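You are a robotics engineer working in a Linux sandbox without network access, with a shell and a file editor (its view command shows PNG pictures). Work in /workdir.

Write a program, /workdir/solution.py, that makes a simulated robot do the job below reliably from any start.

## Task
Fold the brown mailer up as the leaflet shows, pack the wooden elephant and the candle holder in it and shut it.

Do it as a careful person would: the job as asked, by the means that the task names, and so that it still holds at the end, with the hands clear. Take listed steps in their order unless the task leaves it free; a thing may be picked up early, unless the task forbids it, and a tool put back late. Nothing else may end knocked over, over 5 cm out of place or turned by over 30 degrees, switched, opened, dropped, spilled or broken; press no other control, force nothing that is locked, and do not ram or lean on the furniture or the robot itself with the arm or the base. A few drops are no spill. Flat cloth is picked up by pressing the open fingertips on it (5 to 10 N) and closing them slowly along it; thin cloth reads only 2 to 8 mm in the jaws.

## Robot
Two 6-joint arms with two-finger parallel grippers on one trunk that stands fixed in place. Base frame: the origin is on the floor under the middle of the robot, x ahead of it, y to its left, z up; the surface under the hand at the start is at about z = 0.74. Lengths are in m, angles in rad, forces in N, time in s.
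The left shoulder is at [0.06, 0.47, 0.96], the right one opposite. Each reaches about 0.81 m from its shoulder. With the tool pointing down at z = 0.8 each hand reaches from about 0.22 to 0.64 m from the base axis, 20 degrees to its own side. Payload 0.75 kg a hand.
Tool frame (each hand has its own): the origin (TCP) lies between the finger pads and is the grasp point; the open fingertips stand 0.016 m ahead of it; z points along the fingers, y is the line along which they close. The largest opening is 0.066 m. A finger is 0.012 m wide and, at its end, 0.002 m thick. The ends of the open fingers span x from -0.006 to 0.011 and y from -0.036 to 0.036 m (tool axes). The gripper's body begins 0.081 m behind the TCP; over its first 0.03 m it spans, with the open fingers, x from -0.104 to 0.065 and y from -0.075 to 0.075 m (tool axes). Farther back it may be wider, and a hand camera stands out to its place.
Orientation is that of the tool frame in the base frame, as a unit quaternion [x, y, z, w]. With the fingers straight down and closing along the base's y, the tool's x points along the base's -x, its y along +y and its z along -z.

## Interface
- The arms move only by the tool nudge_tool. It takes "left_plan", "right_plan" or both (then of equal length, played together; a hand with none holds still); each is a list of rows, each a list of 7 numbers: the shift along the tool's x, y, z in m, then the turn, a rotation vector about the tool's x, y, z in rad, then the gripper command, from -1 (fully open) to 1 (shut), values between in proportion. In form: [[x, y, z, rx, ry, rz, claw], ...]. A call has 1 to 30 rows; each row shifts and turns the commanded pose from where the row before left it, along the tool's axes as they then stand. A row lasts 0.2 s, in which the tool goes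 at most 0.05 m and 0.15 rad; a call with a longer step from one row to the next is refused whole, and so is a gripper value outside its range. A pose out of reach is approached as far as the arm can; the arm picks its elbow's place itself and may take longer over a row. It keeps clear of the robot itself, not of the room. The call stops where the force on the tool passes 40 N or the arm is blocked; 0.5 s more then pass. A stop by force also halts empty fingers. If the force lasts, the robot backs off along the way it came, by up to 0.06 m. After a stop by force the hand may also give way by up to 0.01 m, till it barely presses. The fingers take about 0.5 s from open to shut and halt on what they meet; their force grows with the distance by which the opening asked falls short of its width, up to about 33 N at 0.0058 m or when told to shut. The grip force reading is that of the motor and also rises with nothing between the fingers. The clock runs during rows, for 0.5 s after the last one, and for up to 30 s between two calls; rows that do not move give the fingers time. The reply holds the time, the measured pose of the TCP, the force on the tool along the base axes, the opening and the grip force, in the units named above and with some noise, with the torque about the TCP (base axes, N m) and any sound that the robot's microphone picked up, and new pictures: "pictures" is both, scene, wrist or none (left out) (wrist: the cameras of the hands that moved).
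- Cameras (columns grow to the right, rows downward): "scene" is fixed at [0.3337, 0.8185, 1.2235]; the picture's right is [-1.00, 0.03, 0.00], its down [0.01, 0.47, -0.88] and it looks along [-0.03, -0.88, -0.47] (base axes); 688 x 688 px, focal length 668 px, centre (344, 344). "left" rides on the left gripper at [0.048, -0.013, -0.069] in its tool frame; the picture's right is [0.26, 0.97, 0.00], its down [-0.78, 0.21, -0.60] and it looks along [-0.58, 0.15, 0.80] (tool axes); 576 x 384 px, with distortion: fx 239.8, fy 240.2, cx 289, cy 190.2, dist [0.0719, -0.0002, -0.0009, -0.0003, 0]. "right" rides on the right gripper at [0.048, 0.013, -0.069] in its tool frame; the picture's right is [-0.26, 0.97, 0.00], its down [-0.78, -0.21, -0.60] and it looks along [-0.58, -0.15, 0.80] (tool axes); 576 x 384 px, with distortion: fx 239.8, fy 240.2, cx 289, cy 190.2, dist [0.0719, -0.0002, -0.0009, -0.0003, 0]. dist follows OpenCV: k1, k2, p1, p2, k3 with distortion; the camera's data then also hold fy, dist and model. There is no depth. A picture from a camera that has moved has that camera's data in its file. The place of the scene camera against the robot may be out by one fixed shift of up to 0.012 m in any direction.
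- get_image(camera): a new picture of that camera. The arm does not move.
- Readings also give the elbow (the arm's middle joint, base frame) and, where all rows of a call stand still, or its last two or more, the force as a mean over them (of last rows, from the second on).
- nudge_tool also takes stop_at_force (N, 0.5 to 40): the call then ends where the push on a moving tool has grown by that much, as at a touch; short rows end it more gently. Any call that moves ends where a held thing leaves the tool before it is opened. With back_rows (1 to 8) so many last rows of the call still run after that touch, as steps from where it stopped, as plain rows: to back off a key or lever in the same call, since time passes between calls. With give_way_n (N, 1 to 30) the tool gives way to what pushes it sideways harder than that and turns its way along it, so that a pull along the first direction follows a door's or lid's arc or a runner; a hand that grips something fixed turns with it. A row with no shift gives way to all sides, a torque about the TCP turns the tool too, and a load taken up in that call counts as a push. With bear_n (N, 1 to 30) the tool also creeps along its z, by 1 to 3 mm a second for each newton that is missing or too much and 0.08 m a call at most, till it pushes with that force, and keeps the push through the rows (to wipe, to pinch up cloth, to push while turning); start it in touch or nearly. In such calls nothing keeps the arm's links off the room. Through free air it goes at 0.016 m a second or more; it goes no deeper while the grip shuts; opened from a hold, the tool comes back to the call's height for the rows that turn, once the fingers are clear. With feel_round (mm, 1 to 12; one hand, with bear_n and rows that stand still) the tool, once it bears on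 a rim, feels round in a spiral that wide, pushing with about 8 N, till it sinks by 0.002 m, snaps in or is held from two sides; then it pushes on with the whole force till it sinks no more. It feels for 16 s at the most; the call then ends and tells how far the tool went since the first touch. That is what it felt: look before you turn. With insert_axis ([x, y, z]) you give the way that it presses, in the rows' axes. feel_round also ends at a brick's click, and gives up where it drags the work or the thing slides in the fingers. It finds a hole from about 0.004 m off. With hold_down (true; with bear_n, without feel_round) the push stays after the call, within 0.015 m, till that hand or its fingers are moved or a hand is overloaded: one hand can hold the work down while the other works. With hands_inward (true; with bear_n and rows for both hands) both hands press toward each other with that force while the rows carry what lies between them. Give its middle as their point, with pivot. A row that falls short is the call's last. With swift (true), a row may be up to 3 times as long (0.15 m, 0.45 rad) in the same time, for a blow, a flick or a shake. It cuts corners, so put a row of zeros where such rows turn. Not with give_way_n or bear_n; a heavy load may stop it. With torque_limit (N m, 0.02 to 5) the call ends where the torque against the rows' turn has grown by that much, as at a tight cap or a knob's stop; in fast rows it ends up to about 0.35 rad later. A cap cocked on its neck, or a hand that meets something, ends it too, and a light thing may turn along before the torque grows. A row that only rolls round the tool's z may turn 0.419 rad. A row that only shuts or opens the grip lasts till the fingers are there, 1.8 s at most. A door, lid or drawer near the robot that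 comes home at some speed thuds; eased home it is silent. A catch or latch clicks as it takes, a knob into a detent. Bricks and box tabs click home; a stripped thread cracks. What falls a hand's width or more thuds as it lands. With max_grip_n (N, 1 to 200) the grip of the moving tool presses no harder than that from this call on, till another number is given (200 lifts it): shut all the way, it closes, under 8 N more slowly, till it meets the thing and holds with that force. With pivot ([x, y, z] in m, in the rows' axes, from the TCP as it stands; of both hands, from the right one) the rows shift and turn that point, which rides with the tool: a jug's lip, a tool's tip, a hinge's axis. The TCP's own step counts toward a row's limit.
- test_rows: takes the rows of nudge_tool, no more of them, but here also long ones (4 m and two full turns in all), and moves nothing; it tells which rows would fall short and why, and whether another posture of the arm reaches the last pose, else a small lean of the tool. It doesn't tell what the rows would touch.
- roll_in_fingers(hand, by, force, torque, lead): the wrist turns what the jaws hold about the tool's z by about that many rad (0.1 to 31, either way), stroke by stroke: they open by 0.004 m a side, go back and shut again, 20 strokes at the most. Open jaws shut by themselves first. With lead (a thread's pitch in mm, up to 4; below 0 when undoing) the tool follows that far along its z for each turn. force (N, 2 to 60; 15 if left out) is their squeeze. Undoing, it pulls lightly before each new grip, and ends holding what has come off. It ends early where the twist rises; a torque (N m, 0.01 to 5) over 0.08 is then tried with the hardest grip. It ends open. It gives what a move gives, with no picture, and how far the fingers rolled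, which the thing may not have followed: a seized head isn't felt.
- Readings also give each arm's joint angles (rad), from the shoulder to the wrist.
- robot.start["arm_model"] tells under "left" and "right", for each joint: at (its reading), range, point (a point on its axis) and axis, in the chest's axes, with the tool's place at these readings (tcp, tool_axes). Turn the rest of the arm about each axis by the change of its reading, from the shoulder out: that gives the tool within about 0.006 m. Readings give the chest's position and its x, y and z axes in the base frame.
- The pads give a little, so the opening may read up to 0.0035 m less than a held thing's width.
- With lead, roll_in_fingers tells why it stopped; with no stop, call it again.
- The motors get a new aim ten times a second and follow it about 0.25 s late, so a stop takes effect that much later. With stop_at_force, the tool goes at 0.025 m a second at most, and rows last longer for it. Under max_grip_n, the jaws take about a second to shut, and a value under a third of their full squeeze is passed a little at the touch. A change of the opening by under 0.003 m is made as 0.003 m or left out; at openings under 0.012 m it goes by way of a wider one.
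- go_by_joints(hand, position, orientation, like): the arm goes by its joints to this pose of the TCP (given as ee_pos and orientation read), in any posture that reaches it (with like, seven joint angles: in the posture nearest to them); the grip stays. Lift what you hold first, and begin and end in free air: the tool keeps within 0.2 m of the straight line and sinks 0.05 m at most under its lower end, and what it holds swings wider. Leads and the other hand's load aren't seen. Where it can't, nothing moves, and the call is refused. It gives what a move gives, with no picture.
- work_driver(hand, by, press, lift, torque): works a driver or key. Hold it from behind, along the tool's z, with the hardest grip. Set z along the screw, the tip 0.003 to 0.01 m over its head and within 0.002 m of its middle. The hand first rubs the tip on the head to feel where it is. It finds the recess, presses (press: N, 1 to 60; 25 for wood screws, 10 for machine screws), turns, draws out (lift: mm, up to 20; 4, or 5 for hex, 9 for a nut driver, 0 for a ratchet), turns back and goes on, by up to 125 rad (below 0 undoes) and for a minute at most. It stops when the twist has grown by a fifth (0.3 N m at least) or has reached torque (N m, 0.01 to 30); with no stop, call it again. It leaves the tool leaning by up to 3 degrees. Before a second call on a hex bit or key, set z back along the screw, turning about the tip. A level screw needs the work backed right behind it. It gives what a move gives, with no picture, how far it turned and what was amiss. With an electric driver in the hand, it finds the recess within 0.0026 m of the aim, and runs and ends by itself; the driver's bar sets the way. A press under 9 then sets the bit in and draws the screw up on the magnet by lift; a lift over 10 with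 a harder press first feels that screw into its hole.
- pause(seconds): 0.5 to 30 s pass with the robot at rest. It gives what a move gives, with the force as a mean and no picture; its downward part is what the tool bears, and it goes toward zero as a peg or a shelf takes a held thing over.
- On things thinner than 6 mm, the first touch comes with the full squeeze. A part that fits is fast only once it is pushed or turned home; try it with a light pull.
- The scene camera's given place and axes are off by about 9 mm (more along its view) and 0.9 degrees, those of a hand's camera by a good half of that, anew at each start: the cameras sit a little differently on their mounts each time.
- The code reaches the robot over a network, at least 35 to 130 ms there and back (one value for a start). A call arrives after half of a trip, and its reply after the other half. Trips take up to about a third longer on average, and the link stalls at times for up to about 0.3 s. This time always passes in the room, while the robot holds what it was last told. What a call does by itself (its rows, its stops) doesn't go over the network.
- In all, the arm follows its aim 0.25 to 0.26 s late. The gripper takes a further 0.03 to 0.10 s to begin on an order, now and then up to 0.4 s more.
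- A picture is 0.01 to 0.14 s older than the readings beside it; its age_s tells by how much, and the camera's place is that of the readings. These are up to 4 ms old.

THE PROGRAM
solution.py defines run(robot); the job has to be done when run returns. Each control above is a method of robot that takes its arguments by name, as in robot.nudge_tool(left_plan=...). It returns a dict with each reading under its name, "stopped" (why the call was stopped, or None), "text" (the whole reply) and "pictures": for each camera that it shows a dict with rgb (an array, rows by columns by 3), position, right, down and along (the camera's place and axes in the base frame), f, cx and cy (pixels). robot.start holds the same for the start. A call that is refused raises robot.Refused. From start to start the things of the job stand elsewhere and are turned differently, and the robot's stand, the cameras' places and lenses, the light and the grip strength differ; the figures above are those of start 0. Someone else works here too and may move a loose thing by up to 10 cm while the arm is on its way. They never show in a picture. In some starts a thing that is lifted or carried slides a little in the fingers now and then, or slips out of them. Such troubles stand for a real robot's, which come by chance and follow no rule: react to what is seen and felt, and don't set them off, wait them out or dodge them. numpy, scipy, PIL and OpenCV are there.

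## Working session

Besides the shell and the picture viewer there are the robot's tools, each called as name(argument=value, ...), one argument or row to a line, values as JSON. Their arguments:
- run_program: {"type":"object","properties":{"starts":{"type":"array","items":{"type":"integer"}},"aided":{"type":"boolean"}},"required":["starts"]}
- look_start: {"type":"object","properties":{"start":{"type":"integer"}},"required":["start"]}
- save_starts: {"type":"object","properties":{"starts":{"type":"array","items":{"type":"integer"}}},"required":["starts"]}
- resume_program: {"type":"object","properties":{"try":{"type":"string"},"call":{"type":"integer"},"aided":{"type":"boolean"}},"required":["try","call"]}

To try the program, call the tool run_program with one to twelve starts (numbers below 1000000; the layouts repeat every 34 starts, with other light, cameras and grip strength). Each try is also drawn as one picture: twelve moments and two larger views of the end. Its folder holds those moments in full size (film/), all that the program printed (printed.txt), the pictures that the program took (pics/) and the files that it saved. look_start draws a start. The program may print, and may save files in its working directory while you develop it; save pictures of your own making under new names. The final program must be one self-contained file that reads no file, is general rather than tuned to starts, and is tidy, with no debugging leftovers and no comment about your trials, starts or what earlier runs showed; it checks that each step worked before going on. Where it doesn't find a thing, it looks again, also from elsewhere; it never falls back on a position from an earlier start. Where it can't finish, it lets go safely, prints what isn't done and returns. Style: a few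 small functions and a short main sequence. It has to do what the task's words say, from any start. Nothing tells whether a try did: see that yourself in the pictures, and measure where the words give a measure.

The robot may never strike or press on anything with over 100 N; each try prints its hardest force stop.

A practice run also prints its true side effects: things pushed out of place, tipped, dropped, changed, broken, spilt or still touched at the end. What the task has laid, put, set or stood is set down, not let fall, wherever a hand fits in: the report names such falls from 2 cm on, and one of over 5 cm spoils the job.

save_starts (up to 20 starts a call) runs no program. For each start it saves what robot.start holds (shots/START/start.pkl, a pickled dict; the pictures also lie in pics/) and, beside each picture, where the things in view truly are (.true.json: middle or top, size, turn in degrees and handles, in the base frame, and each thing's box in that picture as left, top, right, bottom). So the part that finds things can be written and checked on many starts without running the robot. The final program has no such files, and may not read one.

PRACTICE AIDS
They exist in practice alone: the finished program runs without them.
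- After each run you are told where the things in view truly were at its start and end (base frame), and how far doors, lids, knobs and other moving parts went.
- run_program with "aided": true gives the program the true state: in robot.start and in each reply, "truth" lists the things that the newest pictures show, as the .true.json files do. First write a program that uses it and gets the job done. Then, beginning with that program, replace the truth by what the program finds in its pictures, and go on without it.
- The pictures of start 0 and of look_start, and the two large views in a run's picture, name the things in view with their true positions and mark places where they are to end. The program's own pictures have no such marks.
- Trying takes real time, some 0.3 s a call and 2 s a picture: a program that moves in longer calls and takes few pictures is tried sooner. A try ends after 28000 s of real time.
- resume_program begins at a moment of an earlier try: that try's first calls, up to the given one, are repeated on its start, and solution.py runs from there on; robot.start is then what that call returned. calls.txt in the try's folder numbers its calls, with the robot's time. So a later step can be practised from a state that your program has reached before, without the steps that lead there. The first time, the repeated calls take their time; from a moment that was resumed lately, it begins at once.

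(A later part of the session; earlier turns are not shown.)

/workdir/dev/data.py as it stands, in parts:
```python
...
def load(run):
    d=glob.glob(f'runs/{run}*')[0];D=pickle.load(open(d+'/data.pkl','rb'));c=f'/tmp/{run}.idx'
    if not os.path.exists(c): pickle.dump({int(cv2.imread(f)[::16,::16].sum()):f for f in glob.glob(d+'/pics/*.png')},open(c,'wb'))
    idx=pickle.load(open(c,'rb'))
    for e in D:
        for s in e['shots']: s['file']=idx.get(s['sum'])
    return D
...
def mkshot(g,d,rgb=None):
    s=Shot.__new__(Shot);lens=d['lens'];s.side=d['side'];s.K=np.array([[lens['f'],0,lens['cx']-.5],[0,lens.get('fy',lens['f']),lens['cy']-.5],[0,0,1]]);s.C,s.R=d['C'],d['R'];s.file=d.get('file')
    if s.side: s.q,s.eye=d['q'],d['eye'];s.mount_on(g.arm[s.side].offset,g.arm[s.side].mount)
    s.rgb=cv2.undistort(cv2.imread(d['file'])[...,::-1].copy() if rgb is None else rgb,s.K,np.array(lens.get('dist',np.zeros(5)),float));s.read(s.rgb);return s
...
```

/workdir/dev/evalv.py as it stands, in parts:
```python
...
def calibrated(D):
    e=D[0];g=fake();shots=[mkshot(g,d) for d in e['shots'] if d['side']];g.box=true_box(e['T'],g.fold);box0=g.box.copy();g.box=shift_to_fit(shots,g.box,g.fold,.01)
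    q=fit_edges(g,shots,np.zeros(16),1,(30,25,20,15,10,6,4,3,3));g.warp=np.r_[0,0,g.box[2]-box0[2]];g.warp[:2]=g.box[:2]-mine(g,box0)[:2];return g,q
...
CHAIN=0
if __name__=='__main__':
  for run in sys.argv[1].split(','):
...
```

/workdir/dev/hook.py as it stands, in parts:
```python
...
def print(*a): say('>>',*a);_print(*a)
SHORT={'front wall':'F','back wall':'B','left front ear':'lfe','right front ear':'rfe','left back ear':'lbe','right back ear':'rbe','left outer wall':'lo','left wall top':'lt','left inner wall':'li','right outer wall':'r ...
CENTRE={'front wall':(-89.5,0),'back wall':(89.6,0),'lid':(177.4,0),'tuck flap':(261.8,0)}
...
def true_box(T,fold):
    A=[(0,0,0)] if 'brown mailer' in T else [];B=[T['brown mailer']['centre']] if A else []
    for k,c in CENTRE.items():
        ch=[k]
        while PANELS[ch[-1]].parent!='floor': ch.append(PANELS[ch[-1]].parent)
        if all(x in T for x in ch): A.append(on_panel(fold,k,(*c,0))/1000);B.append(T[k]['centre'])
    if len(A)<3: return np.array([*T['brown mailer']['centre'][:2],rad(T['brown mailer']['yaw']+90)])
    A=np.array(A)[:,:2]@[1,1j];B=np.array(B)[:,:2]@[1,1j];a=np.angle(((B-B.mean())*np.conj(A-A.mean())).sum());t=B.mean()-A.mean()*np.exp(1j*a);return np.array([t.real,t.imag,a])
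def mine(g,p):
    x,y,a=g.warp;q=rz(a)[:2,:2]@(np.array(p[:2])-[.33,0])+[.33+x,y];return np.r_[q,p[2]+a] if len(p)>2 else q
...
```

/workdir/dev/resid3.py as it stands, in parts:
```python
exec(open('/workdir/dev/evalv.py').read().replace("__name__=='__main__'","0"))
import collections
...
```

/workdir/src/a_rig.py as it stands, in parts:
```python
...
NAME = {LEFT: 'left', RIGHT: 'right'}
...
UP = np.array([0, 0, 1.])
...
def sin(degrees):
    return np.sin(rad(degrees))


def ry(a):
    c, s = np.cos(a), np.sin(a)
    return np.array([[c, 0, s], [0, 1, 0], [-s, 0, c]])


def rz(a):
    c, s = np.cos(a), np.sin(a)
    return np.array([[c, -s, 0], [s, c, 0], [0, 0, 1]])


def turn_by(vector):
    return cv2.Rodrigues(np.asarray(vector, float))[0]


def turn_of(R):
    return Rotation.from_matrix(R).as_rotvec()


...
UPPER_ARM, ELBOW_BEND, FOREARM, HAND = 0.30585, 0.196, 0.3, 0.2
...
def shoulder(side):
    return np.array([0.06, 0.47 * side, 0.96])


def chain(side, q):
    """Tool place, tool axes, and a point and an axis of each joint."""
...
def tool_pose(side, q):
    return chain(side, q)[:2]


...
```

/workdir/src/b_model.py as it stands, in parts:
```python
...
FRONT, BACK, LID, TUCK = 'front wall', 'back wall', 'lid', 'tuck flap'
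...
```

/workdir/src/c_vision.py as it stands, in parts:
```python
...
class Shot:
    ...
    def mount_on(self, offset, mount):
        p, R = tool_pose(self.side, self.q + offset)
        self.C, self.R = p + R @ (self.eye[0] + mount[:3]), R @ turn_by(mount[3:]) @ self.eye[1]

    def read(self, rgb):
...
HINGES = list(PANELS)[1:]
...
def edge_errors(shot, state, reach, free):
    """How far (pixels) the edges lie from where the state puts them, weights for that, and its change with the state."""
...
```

```bash
cd /workdir; cat > dev/resid4.py <<'E'
exec(open('/workdir/dev/evalv.py').read().replace("__name__=='__main__'","0"))
from scipy.optimize import least_squares
def percam(run):
    c=f'/tmp/{run}.cam'
    if os.path.exists(c): return pickle.load(open(c,'rb'))
    D=load(run);g,q=calibrated(D);last=dict(g.fold);V=[]
    for e in D:
        if e['kind']=='thing': continue
        T=e['T'];last.update({k:T[k]['now'] for k in HINGES if k in T});t0=true_box(T,last);tb=mine(g,t0)
        if last[LID]>5 or last['left outer wall']>10: continue
        for d in e['shots']:
            if not d['side']: continue
            s=mkshot(g,d);a=g.arm[s.side];z0=np.r_[tb,[last[h] for h in HINGES],a.offset,a.mount];z=z0.copy();sl=np.r_[np.zeros(25),[.01]*3,[.03]*3]
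            for reach in 8,5,3,3:
                er,w,J,near=edge_errors(s,z,reach,sl);J=(J*sl)[:,25:];H=np.eye(6)+J.T*w@J;z[25:]+=sl[25:]*np.linalg.solve(H,J.T*w@er+(z0-z)[25:]/sl[25:])
            if len(near)<60 or near.mean()<.8: continue
            s.mount_on(z[19:25],z[25:]);Q=rz(t0[2]-tb[2]);Rt=Q@tool_pose(s.side,s.q+a.offset)[1];cov=np.linalg.inv(H)*np.outer(sl[25:],sl[25:])+np.diag([4e-4]*3+[1e-3]*3)**2
            V.append(dict(side=s.side,n=e['n'],q=s.q,eye=s.eye,C=Q@(s.C-[*tb[:2],0])+[*t0[:2],0],R=Q@s.R,Rt=Rt,W=np.linalg.cholesky(np.linalg.inv(cov)).T))
    pickle.dump(V,open(c,'wb'));return V
def grav(side,q):
    _,R,_,ax=chain(side,q);hang=np.cross(R[:,2]-R[:,0]*.12,-UP);fore=np.sin(q[1]+q[2]);return np.array([0,.6*fore+np.sin(q[1]+.2),fore,*(ax[3:]@hang)])
def fit(V,side,use):
    sg=np.r_[.025,.015,.015,.06,.06,.06,[.004]*3,[.007]*3,np.full(6,.02 if 'g' in use else 1e-7),np.full(6,.01 if 'b' in use else 1e-7),np.full(3,.005 if 's' in use else 1e-7),np.full(6,.02 if 'k' in use else 1e-7)]
    def f(y):
        x=y*sg;o=[]
        for v in V:
            t=grav(side,v['q']);p,R=tool_pose(side,v['q']+x[:6]+x[12:18]*t+x[18:24]*np.tanh(t/.05)+x[27:33]*(v['q']-[.9,.3,1.5,0,1.2,-.5]));C=p+R@(v['eye'][0]+x[6:9])+x[24:27];Rc=R@turn_by(x[9:12])@v['eye'][1]
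            o.append(v['W']@np.r_[v['Rt'].T@(C-v['C']),v['Rt'].T@turn_of(Rc@v['R'].T)])
        return np.r_[np.ravel(o),y]
    r=least_squares(f,np.zeros(33),max_nfev=5);return r.x*sg,(r.fun[:-33].reshape(-1,6)**2).sum(1)
if __name__=='__main__':
  for run in sys.argv[1].split(','):
    V=percam(run)
    for side in NAME:
        U=[v for v in V if v['side']==side];print(run,side,len(U),*[f'{u}:{fit(U,side,u)[1].mean():.1f}' for u in('','g','b','s','k','gbsk')]);x,c=fit(U,side,'');print('  ',c.round().astype(int));print('   g',(fit(U,side,'g')[0][12:18]*1000).round(),'b',(fit(U,side,'b')[0][18:24]*1000).round(),'s',(fit(U,side,'s')[0][24:27]*1000).round())
E
python dev/resid4.py 070_start7,069 > /tmp/a & python dev/resid4.py 070_start0,070_start25 > /tmp/b; wait; cat /tmp/a /tmp/b
```

```text
070_start7 1 29 :6.0 g:5.9 b:5.8 s:4.5 k:5.6 gbsk:4.0
   [ 6  7  4  4  7  7 17 16  3 19  7  2  4  7  6  4  2  1  4  4  2  2  7  4  9  3  7  8  1]
   g [-0.  1. -1. -7.  0.  0.] b [-0.  4. -2. -2.  0.  0.] s [-3. -4.  1.]
070_start7 -1 27 :15.9 g:9.9 b:14.7 s:8.7 k:8.2 gbsk:5.9
   [ 5  7 22 62 35 25 56 26  7 33  6  5  7  6 13  7  3 13 18 14 14  8 12  5 10  4  7]
   g [  0. -13.   0. -21.  -5.  -7.] b [ -0.   9.  -9.  -3.   1. -10.] s [4. 7. 3.]
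069 1 42 :6.3 g:6.0 b:6.1 s:4.3 k:6.0 gbsk:3.8
   [10 23  8  9 15  9 15  5 13  5  2  4  2  1  3  1  2  2  3  2  2  4  5  5  1 11  3 14  3 10  4  4  3  4 10  8  6 10  7 10  6  5]
   g [ -0.  -0.  -3.  -4.  -5. -14.] b [-0. -0. -1. -0. -1. -4.] s [6. 5. 2.]
069 -1 40 :5.5 g:4.4 b:5.1 s:4.0 k:4.2 gbsk:3.6
   [15 23  5 12  3 20  7  2 10  2  2  2  3  4  1  3  2  4  2  4  2  3  5 11  8  7  4  9  4  2  4  6  3  2  5  2  6  4  6  2]
   g [  0.   7.  -4.   1.  -4. -10.] b [ 0. -3.  1.  0. -2. -2.] s [-3. -3.  1.]
070_start0 1 20 :5.3 g:3.6 b:5.2 s:3.7 k:3.2 gbsk:2.8
   [ 4  1  4  8 15 13 15  8  2 10  2  3  2  2  3  2  1  3  3  4]
   g [-0.  6.  6. -2.  1. -1.] b [-0. -2.  4.  1. -1.  1.] s [-2.  2.  2.]
070_start0 -1 24 :16.6 g:14.0 b:14.7 s:9.2 k:14.0 gbsk:6.6
   [ 5  6 18 72 26 25 30 45  8 48 16  9  3  4  9  4  3  9  9 12 14  5 15  4]
   g [ -0.  -2.  -1. -26.   1.  -7.] b [-0.  6. -4. -5.  1. -6.] s [-6.  9.  6.]
070_start25 1 21 :10.7 g:6.8 b:10.6 s:3.3 k:5.6 gbsk:2.9
   [ 1  2 11 36 30 19 12 21 12 15 10  9  7  7  9 10  1  4  3  1  3]
   g [ 0. 10.  5. 10.  6. -0.] b [ 0. -2.  3.  0. -1. -4.] s [-10.   0.   1.]
070_start25 -1 25 :3.3 g:3.1 b:3.1 s:3.1 k:3.0 gbsk:2.8
   [1 6 4 7 1 3 9 5 3 4 3 3 1 2 1 3 2 3 3 2 4 4 5 3 3]
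   g [ 0. -2. -2. -4. -1. -3.] b [-0.  3. -6. -1.  0. -8.] s [0. 2. 0.]
```

```bash
cd /workdir; cat > dev/resid5.py <<'E'
exec(open('/workdir/dev/resid4.py').read().replace("if __name__=='__main__':\n  for run in sys.argv[1].split(','):\n    V=per","if 0:\n  for run in []:\n    V=per"))
GR=dict(o=(6,[.025,.015,.015,.06,.06,.06]),m=(6,[.004]*3+[.007]*3),g=(6,.02),s=(3,.006),t=(2,.015),l=(2,.005),e=(3,.01),w=(3,.01),y=(3,.004),k=(6,.02),v=(3,.004))
def fit(V,side,use):
    use='om'+use;sg=np.concatenate([np.ones(GR[u][0])*GR[u][1] for u in use]);cut=np.cumsum([GR[u][0] for u in use])[:-1];tq=[grav(side,v['q']) for v in V]
    def f(y):
        x={u:np.zeros(GR[u][0]) for u in GR};x.update(zip(use,np.split(y*sg,cut)));o=[];B=turn_by([*x['t'],0])
        for v,t in zip(V,tq):
            q=v['q']+x['o']+x['g']*t+x['k']*(v['q']-[.9,.3,1.5,0,1.2,-.5]);tur=B@rz(-side*q[0]);el=shoulder(side)+x['s']+tur@ry(q[1]+ELBOW_BEND)@UP*(UPPER_ARM+x['l'][0])+tur@x['y'];fo=tur@ry(q[1]+q[2])@turn_by(x['e']);wr=el+fo@(UP*(FOREARM+x['l'][1])+x['v'])
            R=fo@rz(-side*q[3])@ry(q[4])@turn_by(x['w'])@rz(-side*q[5]);p=wr+R@UP*HAND;C=p+R@(v['eye'][0]+x['m'][:3]);Rc=R@turn_by(x['m'][3:])@v['eye'][1]
            o.append(v['W']@np.r_[v['Rt'].T@(C-v['C']),v['Rt'].T@turn_of(Rc@v['R'].T)])
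        return np.r_[np.ravel(o),y]
    r=least_squares(f,np.zeros(len(sg)),max_nfev=4);return dict(zip(use,np.split(r.x*sg,cut))),2*r.cost/len(V)
for run in sys.argv[1].split(','):
    V=percam(run)
    for side in NAME:
        U=[v for v in V if v['side']==side];print(run[-6:],side,*[f'{u}:{fit(U,side,u)[1]:.1f}' for u in sys.argv[2].split(',')],{k:(v*1000).round().astype(int).tolist() for k,v in fit(U,side,sys.argv[3])[0].items()})
E
U=,s,t,l,e,w,y,v,st,sl,se,sw,sg,stlewyvgk; python dev/resid5.py 070_start7,069 $U st > /tmp/a & python dev/resid5.py 070_start0,070_start25 $U st > /tmp/b; wait; cat /tmp/a /tmp/b
```

```text
start7 1 :6.2 s:4.6 t:3.3 l:6.0 e:5.7 w:6.0 y:4.4 v:4.4 st:2.6 sl:4.5 se:4.2 sw:4.5 sg:4.4 stlewyvgk:2.0 {'o': [11, 22, -3, -44, 1, -16], 'm': [-1, -4, 3, 0, -6, 1], 's': [-2, -3, 0], 't': [-5, -15]}
start7 -1 :16.7 s:9.3 t:11.8 l:12.2 e:15.7 w:16.4 y:10.9 v:10.5 st:4.7 sl:7.7 se:8.4 sw:9.2 sg:9.2 stlewyvgk:3.2 {'o': [39, 10, -5, -121, 40, 10], 'm': [-5, 1, 6, 0, -4, 0], 's': [5, 6, 1], 't': [-10, -10]}
069 1 :6.5 s:4.5 t:6.3 l:6.4 e:6.5 w:6.5 y:6.0 v:6.1 st:4.3 sl:4.4 se:4.4 sw:4.5 sg:4.3 stlewyvgk:3.7 {'o': [-25, 2, -3, 77, 29, -7], 'm': [0, 6, 4, -5, 2, -1], 's': [6, 5, 2], 't': [-4, -1]}
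069 -1 :5.7 s:4.3 t:5.7 l:5.0 e:5.7 w:5.7 y:4.4 v:5.2 st:4.0 sl:4.1 se:4.2 sw:4.2 sg:4.0 stlewyvgk:3.2 {'o': [-26, 10, -8, 77, -3, -12], 'm': [-6, -4, 1, 8, -7, 0], 's': [-3, -3, 0], 't': [9, -6]}
start0 1 :5.8 s:4.1 t:4.3 l:4.4 e:5.8 w:5.8 y:4.1 v:4.4 st:2.8 sl:4.1 se:4.1 sw:4.1 sg:3.9 stlewyvgk:2.1 {'o': [-26, 12, 2, 76, -1, -21], 'm': [3, -5, 3, -6, -8, 1], 's': [-1, 3, 0], 't': [-5, -13]}
start0 -1 :17.2 s:9.7 t:6.8 l:16.5 e:15.6 w:17.1 y:9.0 v:8.8 st:3.1 sl:9.4 se:9.1 sw:9.6 sg:9.1 stlewyvgk:2.4 {'o': [29, 22, -1, -105, -15, 37], 'm': [2, -2, -2, 0, 3, 1], 's': [-3, 7, 3], 't': [-5, -18]}
tart25 1 :11.1 s:3.7 t:8.8 l:7.3 e:10.9 w:9.8 y:4.9 v:5.8 st:3.0 sl:3.6 se:3.6 sw:3.5 sg:3.6 stlewyvgk:2.6 {'o': [-8, 15, -9, 29, -34, 37], 'm': [-6, 3, 0, -7, -3, -1], 's': [-9, 1, 0], 't': [-2, -8]}
tart25 -1 :3.6 s:3.3 t:3.5 l:3.4 e:3.6 w:3.6 y:3.4 v:3.3 st:3.3 sl:3.3 se:3.3 sw:3.3 sg:3.2 stlewyvgk:2.9 {'o': [-3, 11, -16, 3, 33, -45], 'm': [-4, 4, 4, -1, 0, -1], 's': [0, 1, 0], 't': [2, -2]}
```

```bash
cd /workdir && wc -l src/*.py && cat src/a_rig.py
```

```text
  345 src/a_rig.py
   53 src/b_model.py
  319 src/c_vision.py
  534 src/d_steps.py
 1251 total
"""Fold the mailer, pack the elephant and the candle holder, and shut it.

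Places on the mailer are in its own frame, in mm: the origin lies under the middle of its floor, u points to the
lid, v to the left, w up. Hinge angles are in degrees from flat. A side is 1 (left) or -1 (right); every move is
written for the left hand and mirrored for the right.
"""
import re
from collections import namedtuple
from contextlib import contextmanager, suppress
from copy import copy

import cv2
import numpy as np
from scipy.ndimage import map_coordinates
from scipy.spatial import ConvexHull
from scipy.spatial.transform import Rotation

LEFT, RIGHT = 1, -1
NAME = {LEFT: 'left', RIGHT: 'right'}
TABLE = 0.74
UP = np.array([0, 0, 1.])
OPEN = 66
rad = np.radians


class Blocked(Exception):
    """A move was stopped, or lies out of reach."""


class Unfinished(Exception):
    """A step of the job has failed for good."""


# ---------------------------------------------------------------- geometry

def cos(degrees):
    return np.cos(rad(degrees))


def sin(degrees):
    return np.sin(rad(degrees))


def ry(a):
    c, s = np.cos(a), np.sin(a)
    return np.array([[c, 0, s], [0, 1, 0], [-s, 0, c]])


def rz(a):
    c, s = np.cos(a), np.sin(a)
    return np.array([[c, -s, 0], [s, c, 0], [0, 0, 1]])


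def turn_by(vector):
    return cv2.Rodrigues(np.asarray(vector, float))[0]


def turn_of(R):
    return Rotation.from_matrix(R).as_rotvec()


def wrap(a):
    return (a + np.pi) % (2 * np.pi) - np.pi


def lean(heading, tilt, roll=0):
    """The tool pointing down, its tip swung by tilt toward the heading; at roll 0 the jaws close across that."""
    return rz(rad(heading)) @ ry(np.pi - rad(tilt)) @ rz(rad(roll))


# ---------------------------------------------------------------- the arms

UPPER_ARM, ELBOW_BEND, FOREARM, HAND = 0.30585, 0.196, 0.3, 0.2
JOINT_RANGE = np.array([[-3.054, 3.054], [-1.815, 1.221], [0.035, 3.106],
                        [-3.054, 3.054], [-1.832, 2.199], [-3.054, 3.054]])
JOINT_STIFFNESS = np.array([100, 265, 265, 40, 70, 25.])
PARKED = np.array([0.55, -0.3, 1.95])

Way = namedtuple('Way', 'p R gap push')  # tool place (m), tool axes, opening (mm), force to exert (N)


def shoulder(side):
    return np.array([0.06, 0.47 * side, 0.96])


def chain(side, q):
    """Tool place, tool axes, and a point and an axis of each joint."""
    turret = rz(-side * q[0])
    elbow = shoulder(side) + turret @ ry(q[1] + ELBOW_BEND) @ UP * UPPER_ARM
    forearm = turret @ ry(q[1] + q[2])
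    wrist = elbow + forearm @ UP * FOREARM
    fork = forearm @ rz(-side * q[3])
    R = fork @ ry(q[4]) @ rz(-side * q[5])
    points = [shoulder(side), shoulder(side), elbow, elbow, wrist, wrist]
    axes = [-side * UP, turret[:, 1], turret[:, 1], -side * forearm[:, 2], fork[:, 1], -side * R[:, 2]]
    return wrist + R @ UP * HAND, R, np.array(points), np.array(axes)


def tool_pose(side, q):
    return chain(side, q)[:2]


def jacobian(side, q):
    p, _, points, axes = chain(side, q)
    return np.c_[np.cross(axes, p - points), axes].T


def postures(side, p, R):
    """Both sets of joint angles for a tool pose: the wrist bent one way, and the other."""
    w = p - R[:, 2] * HAND - shoulder(side)
    c = (w @ w - UPPER_ARM ** 2 - FOREARM ** 2) / (2 * UPPER_ARM * FOREARM)
    if abs(c) > 1:
        raise Blocked('out of reach')
    bend, heading = np.arccos(c), np.arctan2(w[1], w[0])
    upper = np.arctan2(np.hypot(w[0], w[1]), w[2]) - np.arctan2(FOREARM * np.sin(bend), UPPER_ARM + FOREARM * c)
    arm = [-side * heading, upper - ELBOW_BEND, bend + ELBOW_BEND]
    M = (rz(heading) @ ry(upper + bend)).T @ R
    a, b = -side * np.arctan2(M[1, 2], M[0, 2]), -side * np.arctan2(M[2, 1], -M[2, 0])
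    pitch = np.arccos(np.clip(M[2, 2], -1, 1))
    return np.r_[arm, a, pitch, b], np.r_[arm, wrap(a + np.pi), -pitch, wrap(b + np.pi)]


def follow(side, p, R, start):
    """Joint angles for a pose, near those given; the lean gives a little where the wrist is stretched straight."""
    exact = min(postures(side, p, R), key=lambda q: np.abs(q - start).sum())
    if abs(exact[4]) > 0.3 and abs(exact[3] - start[3]) < 0.6:
        return exact
    q, weight = np.r_[exact[:3], start[3:]], np.array([50, 50, 50, 1, 1, 1.])
    for _ in range(25):
        at, axes = tool_pose(side, q)
        J = jacobian(side, q) * weight[:, None]
        A, b = J.T @ J + 1e-3 * np.eye(6), J.T @ (np.r_[p - at, turn_of(R @ axes.T)] * weight)
        stay = max(0, 0.3 - abs(q[4])) ** 2
        A[3, 3] += stay
        b[3] += stay * (start[3] - q[3])
        change = np.linalg.solve(A, b)
        size = np.abs(change).max()
        if size < 1e-5:
            break
        q = q + change * min(1, 0.4 / size)
    return q


def posture(side, way, bend=0):
    """Joint angles for a way, with the wrist bent as asked (1, -1) or else as little turned as can be."""
    both = postures(side, way.p, way.R)
    if bend:
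        return both[bend < 0]
    q = min(both, key=lambda q: abs(q[3]) + 0.7 * abs(q[5]))
    if abs(q[4]) > 0.3:
        return q
    return follow(side, way.p, way.R, np.r_[q[:3], 0, q[4] * np.cos(q[3]), wrap(q[3] + q[5])])


def joint_lead(q):
    """How far each joint's command has to lead it, against weight and friction, running down and running up."""
    _, R, _, axes = chain(RIGHT, q)
    hang = np.cross(UP, R[:, 2])
    fore = 3.7 * np.sin(q[1] + q[2])
    upper = 5.2 * np.sin(q[1] + ELBOW_BEND) + fore
    sag = np.array([0, 3.7 * upper, 1.8 * fore, 5.5 * hang @ axes[3], 5 * hang @ axes[4], 0])
    rub = np.array([2.8, 3 * abs(upper), 2.4 * abs(fore), 3.2, 3.5, 3.2])
    return (-sag - rub) / 1000, (rub - sag) / 1000


class Arm:
    """Where one arm is meant to be, and the commands that bring its soft joints there."""

    def __init__(self, side, reply):
        self.side, self.name = side, NAME[side]
        self.offset = np.zeros(6)  # true joint angles less the read ones
        self.mount = np.zeros(6)   # shift and turn of the camera on the hand
        self.gap = OPEN
        self.settle(reply)

    def read_pose(self, reply):
        return np.array(reply[self.name + '_ee_pos']), Rotation.from_quat(reply[self.name + '_orientation']).as_matrix()

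    def read_joints(self, reply):
        return follow(self.side, *self.read_pose(reply), np.delete(reply[self.name + '_joint angles'], 2))

    def rebase(self, reply):
        """After a stop, the robot counts its rows from the pose that it reads."""
        q = self.read_joints(reply)
        self.told = self.read_pose(reply)
        p, R = tool_pose(self.side, q + np.mean(joint_lead(q), 0))
        self.bias = p - self.told[0], R @ self.told[1].T

    def settle(self, reply):
        """Take the arm's present place for its aim."""
        self.rebase(reply)
        self.q = self.read_joints(reply) + self.offset
        self.lead = np.mean(joint_lead(self.q), 0)
        self.way = Way(*tool_pose(self.side, self.q), self.gap, np.zeros(3))

    def recalibrate(self, offset, mount):
        self.q, self.offset, self.mount = self.q + offset - self.offset, offset, mount
        self.way = Way(*tool_pose(self.side, self.q), *self.way[2:])

    def command(self, q, push):
        """The joint command that brings the arm on to q and makes it push."""
        low, high = joint_lead(q)
        run = q - self.q
        self.lead = self.lead + np.clip(np.where(run > 0, high, low) - self.lead, -8 * abs(run), 8 * abs(run))
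        self.q = q
        return q - self.offset + self.lead + jacobian(self.side, q)[:3].T @ push / JOINT_STIFFNESS

    def aim(self):
        return (*tool_pose(self.side, self.command(self.q, self.way.push)), self.gap)

    def rows_needed(self, way, step, turn):
        far, round_ = np.linalg.norm(way.p - self.way.p), np.linalg.norm(turn_of(self.way.R.T @ way.R))
        return int(np.ceil(max(1, far * 1000 / step, round_ / turn) - 1e-6))

    def aims(self, way, count):
        """The commanded poses along a straight line to the way."""
        old, aims = self.way, []
        turn = turn_of(old.R.T @ way.R)
        for t in np.arange(1, count + 1) / count:
            q = follow(self.side, old.p + t * (way.p - old.p), old.R @ turn_by(t * turn), self.q)
            if np.any(np.abs(q - self.offset - JOINT_RANGE.mean(1)) > np.ptp(JOINT_RANGE, axis=1) / 2 - 0.02):
                raise Blocked(f'a joint of the {self.name} arm is at its end')
            command = self.command(q, old.push + t * (way.push - old.push))
            aims.append((*tool_pose(self.side, command), old.gap + t * (way.gap - old.gap)))
        self.way = way
        return aims

    def row(self, p, R, gap):
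        at, axes = self.told
        shift, turn = axes.T @ (p - self.bias[0] - at), turn_of(axes.T @ self.bias[1].T @ R)
        share = min(1, 0.0495 / (np.linalg.norm(shift) + 1e-9), 0.149 / (np.linalg.norm(turn) + 1e-9))
        self.told, self.gap = (at + axes @ shift * share, axes @ turn_by(turn * share)), gap
        return [*(shift * share).tolist(), *(turn * share).tolist(), float(np.clip(1 - 2 * gap / OPEN, -1, 1))]


class Rig:
    """Both arms, and what is known of the mailer: its pose (x, y, yaw) and its hinge angles."""

    def __init__(self, robot):
        self.robot, self.reply = robot, robot.start
        self.arm = {side: Arm(side, robot.start) for side in NAME}
        self.box, self.fold = np.zeros(3), dict.fromkeys(list(PANELS)[1:], 0.)
        self.shots = []  # the newest pictures of it
        self.holder = 0  # the side whose hand holds the front wall
        self.clicks = 0  # clicks heard

    def call(self, tool, **arguments):
        reply = getattr(self.robot, tool)(**arguments)
        self.reply = {**self.reply, **reply}
        self.clicks += sum(line.count('click') for line in re.findall('heard:.*', reply['text']))
        return reply.get('stopped') or ''

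    def wait(self, seconds):
        self.call('pause', seconds=seconds)

    def opening(self, side):
        return self.reply[NAME[side] + '_grip_width'] * 1000

    def way(self, side, at, R, gap=0, finger=0, push=(0, 0, 0), tip=(2, 0, 16)):
        """The way that puts the tool's tip, or that of one finger (1, -1), at a place on the mailer."""
        mirror = np.diag([1, side, 1])
        frame = rz(self.box[2]) @ mirror
        tcp = np.array(at, float) - R @ (np.array(tip, float) + [0, finger * gap / 2, 0])
        return Way(np.r_[self.box[:2], TABLE] + frame @ tcp / 1000, frame @ R @ mirror, gap, frame @ np.array(push, float))

    def shifted(self, side, way, by, gap=None, push=(0, 0, 0)):
        frame = rz(self.box[2]) @ np.diag([1, side, 1])
        return Way(way.p + frame @ by / 1000, way.R, way.gap if gap is None else gap, frame @ push)

    def go(self, side, *ways, **options):
        self.move({side: ways}, **options)

    def braced(self, side, *ways, **options):
        """Push along the ways while the other hand, which holds the mailer, pushes back."""
        hold = self.arm[-side].way
        back = [hold._replace(push=hold.push * UP - 0.7 * way.push * [1, 1, 0]) for way in ways]
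        self.move({side: ways, -side: back}, **options)

    def move(self, ways, step=30, turn=0.1, hold=1, **options):
        """Lead each hand through its ways, at most step (mm) and turn (rad) a row, and rest for hold rows."""
        aims = {side: [] for side in ways}
        arms = {side: copy(arm) for side, arm in self.arm.items()}
        for targets in zip(*ways.values()):
            count = max(arms[side].rows_needed(way, step, turn) for side, way in zip(ways, targets))
            for side, way in zip(ways, targets):
                aims[side] += arms[side].aims(way, count)
        self.arm = arms
        self.play({side: poses + poses[-1:] * hold for side, poses in aims.items()}, **options)

    def play(self, aims, **options):
        while any(aims.values()):
            left = len(next(iter(aims.values())))
            plans = {NAME[s] + '_plan': [self.arm[s].row(*aim) for aim in poses[:30]] for s, poses in aims.items()}
            why, done = self.call('nudge_tool', **plans, **options), 30
            if 'left the tool' in why:
                done = int(re.search(r'row (\d+)', why).group(1)) - 1
                for side, arm in self.arm.items():
                    aims.setdefault(side, [arm.aim()] * left)
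                    arm.rebase(self.reply)
            elif why:
                self.halt(why)
            aims = {side: poses[done:] for side, poses in aims.items()}

    def halt(self, why):
        for arm in self.arm.values():
            arm.settle(self.reply)
        raise Blocked(why)

    def jump(self, side, q, splits=3):
        """Go by the joints, through free air."""
        arm = self.arm[side]
        before = arm.q, arm.lead
        command = arm.command(q, np.zeros(3))
        p, R = tool_pose(side, command)
        try:
            why = self.call('go_by_joints', hand=arm.name, position=p.tolist(), like=np.insert(command, 2, 0).tolist(),
                            orientation=Rotation.from_matrix(R).as_quat().tolist())
        except self.robot.Refused as refusal:
            arm.q, arm.lead = before
            if not splits:
                raise Blocked(str(refusal))
            self.jump(side, (arm.q + q) / 2, splits - 1)
            return self.jump(side, q, splits - 1)
        arm.told, arm.bias = (p, R), (np.zeros(3), np.eye(3))
        arm.way = Way(*tool_pose(side, q), arm.gap, np.zeros(3))
        if why:
            self.halt(why)

    def park(self, *sides):
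        for side in sides:
            if np.abs(self.arm[side].q[:3] - PARKED).max() > 0.06:
                self.jump(side, np.r_[PARKED, self.arm[side].q[3:]])

    def travel(self, side, way, bend=0):
        """Go to a way over the parking place, where the wrist has room to turn."""
        q = posture(side, way, bend)
        self.park(side)
        if np.abs(q[3:] - self.arm[side].q[3:]).max() > 0.3:
            self.jump(side, np.r_[PARKED, q[3:]])
        self.jump(side, q)
        self.grip(side, way.gap, hold=1)

    def grip(self, side, gap, hold=4, **options):
        if gap != self.arm[side].gap or options:
            self.go(side, self.arm[side].way._replace(gap=gap), hold=hold, **options)
```

```bash
cd /workdir && cat src/b_model.py
```

```text
# ---------------------------------------------------------------- the mailer's shape

Panel = namedtuple('Panel', 'parent hinge out outline')  # a point of its hinge, and the direction away from that
FRONT, BACK, LID, TUCK = 'front wall', 'back wall', 'lid', 'tuck flap'
FRONT_EAR, BACK_EAR, OUTER, TOP, INNER, WING = 'front ear', 'back ear', 'outer wall', 'wall top', 'inner wall', 'lid wing'


def part(side, kind):
    return f'{NAME[side]} {kind}'


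def cut_blank():
    """The panels of the flat blank, each after the one that it hangs on; outlines run clockwise."""
    def whole(half):
        return np.array(half + [(u, -v) for u, v in half[::-1]], float)

    panels = {'floor': Panel(None, None, None, whole([(-59, 93.3), (59, 93.3)])),
              FRONT: Panel('floor', (-59, 0), (-1, 0), whole([(-111, 0), (-113, 7), (-120, 11), (-120, 90), (-59, 90)])),
              BACK: Panel('floor', (59, 0), (1, 0), whole([(59, 90), (120, 90)])),
              LID: Panel(BACK, (120, 0), (1, 0), whole([(120, 82), (234.6, 82)])),
              TUCK: Panel(LID, (234.6, 0), (1, 0), whole([(234.6, 77), (266, 77), (281.5, 72.5), (288, 62), (290, 52)]))}
    ear = [(62, 90), (62, 144), (101, 144), (116, 120), (118.5, 90)]
    wing = [(122.5, 82), (122.5, 86), (128.5, 100), (141, 114), (156, 126), (170, 133), (210, 133), (228, 82)]
    for side in NAME:
        for kind, parent, outline in (
                (FRONT_EAR, FRONT, [(-u, v) for u, v in ear[::-1]]), (BACK_EAR, BACK, ear), (WING, LID, wing),
                (OUTER, 'floor', [(-60, 93.3), (-60, 154.3), (60, 154.3), (60, 93.3)]),
                (TOP, part(side, OUTER), [(-58, 154.3), (-58, 161.1), (58, 161.1), (58, 154.3)]),
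                (INNER, part(side, TOP), [(-57, 161.1), (-53, 220.5), (53, 220.5), (57, 161.1)])):
            outline = np.array(outline[::side], float) * [1, side]
            panels[part(side, kind)] = Panel(parent, (0, outline[0, 1]), (0, side), outline)
    return panels


PANELS = cut_blank()


def folded(fold):
    """For each panel, the turn and shift that take it from the flat blank's middle plane to its place."""
    places = {'floor': (np.eye(3), 1.5 * UP)}
    for name, panel in list(PANELS.items())[1:]:
        R, t = places[panel.parent]
        hinge = np.array([*panel.hinge, 0.])
        Q = turn_by(np.array([panel.out[1], -panel.out[0], 0]) * rad(fold.get(name, 0)))
        places[name] = R @ Q, t + R @ (hinge - Q @ hinge)
    return places


def on_panel(fold, name, point):
    R, t = folded(fold)[name]
    return R @ point + t
```

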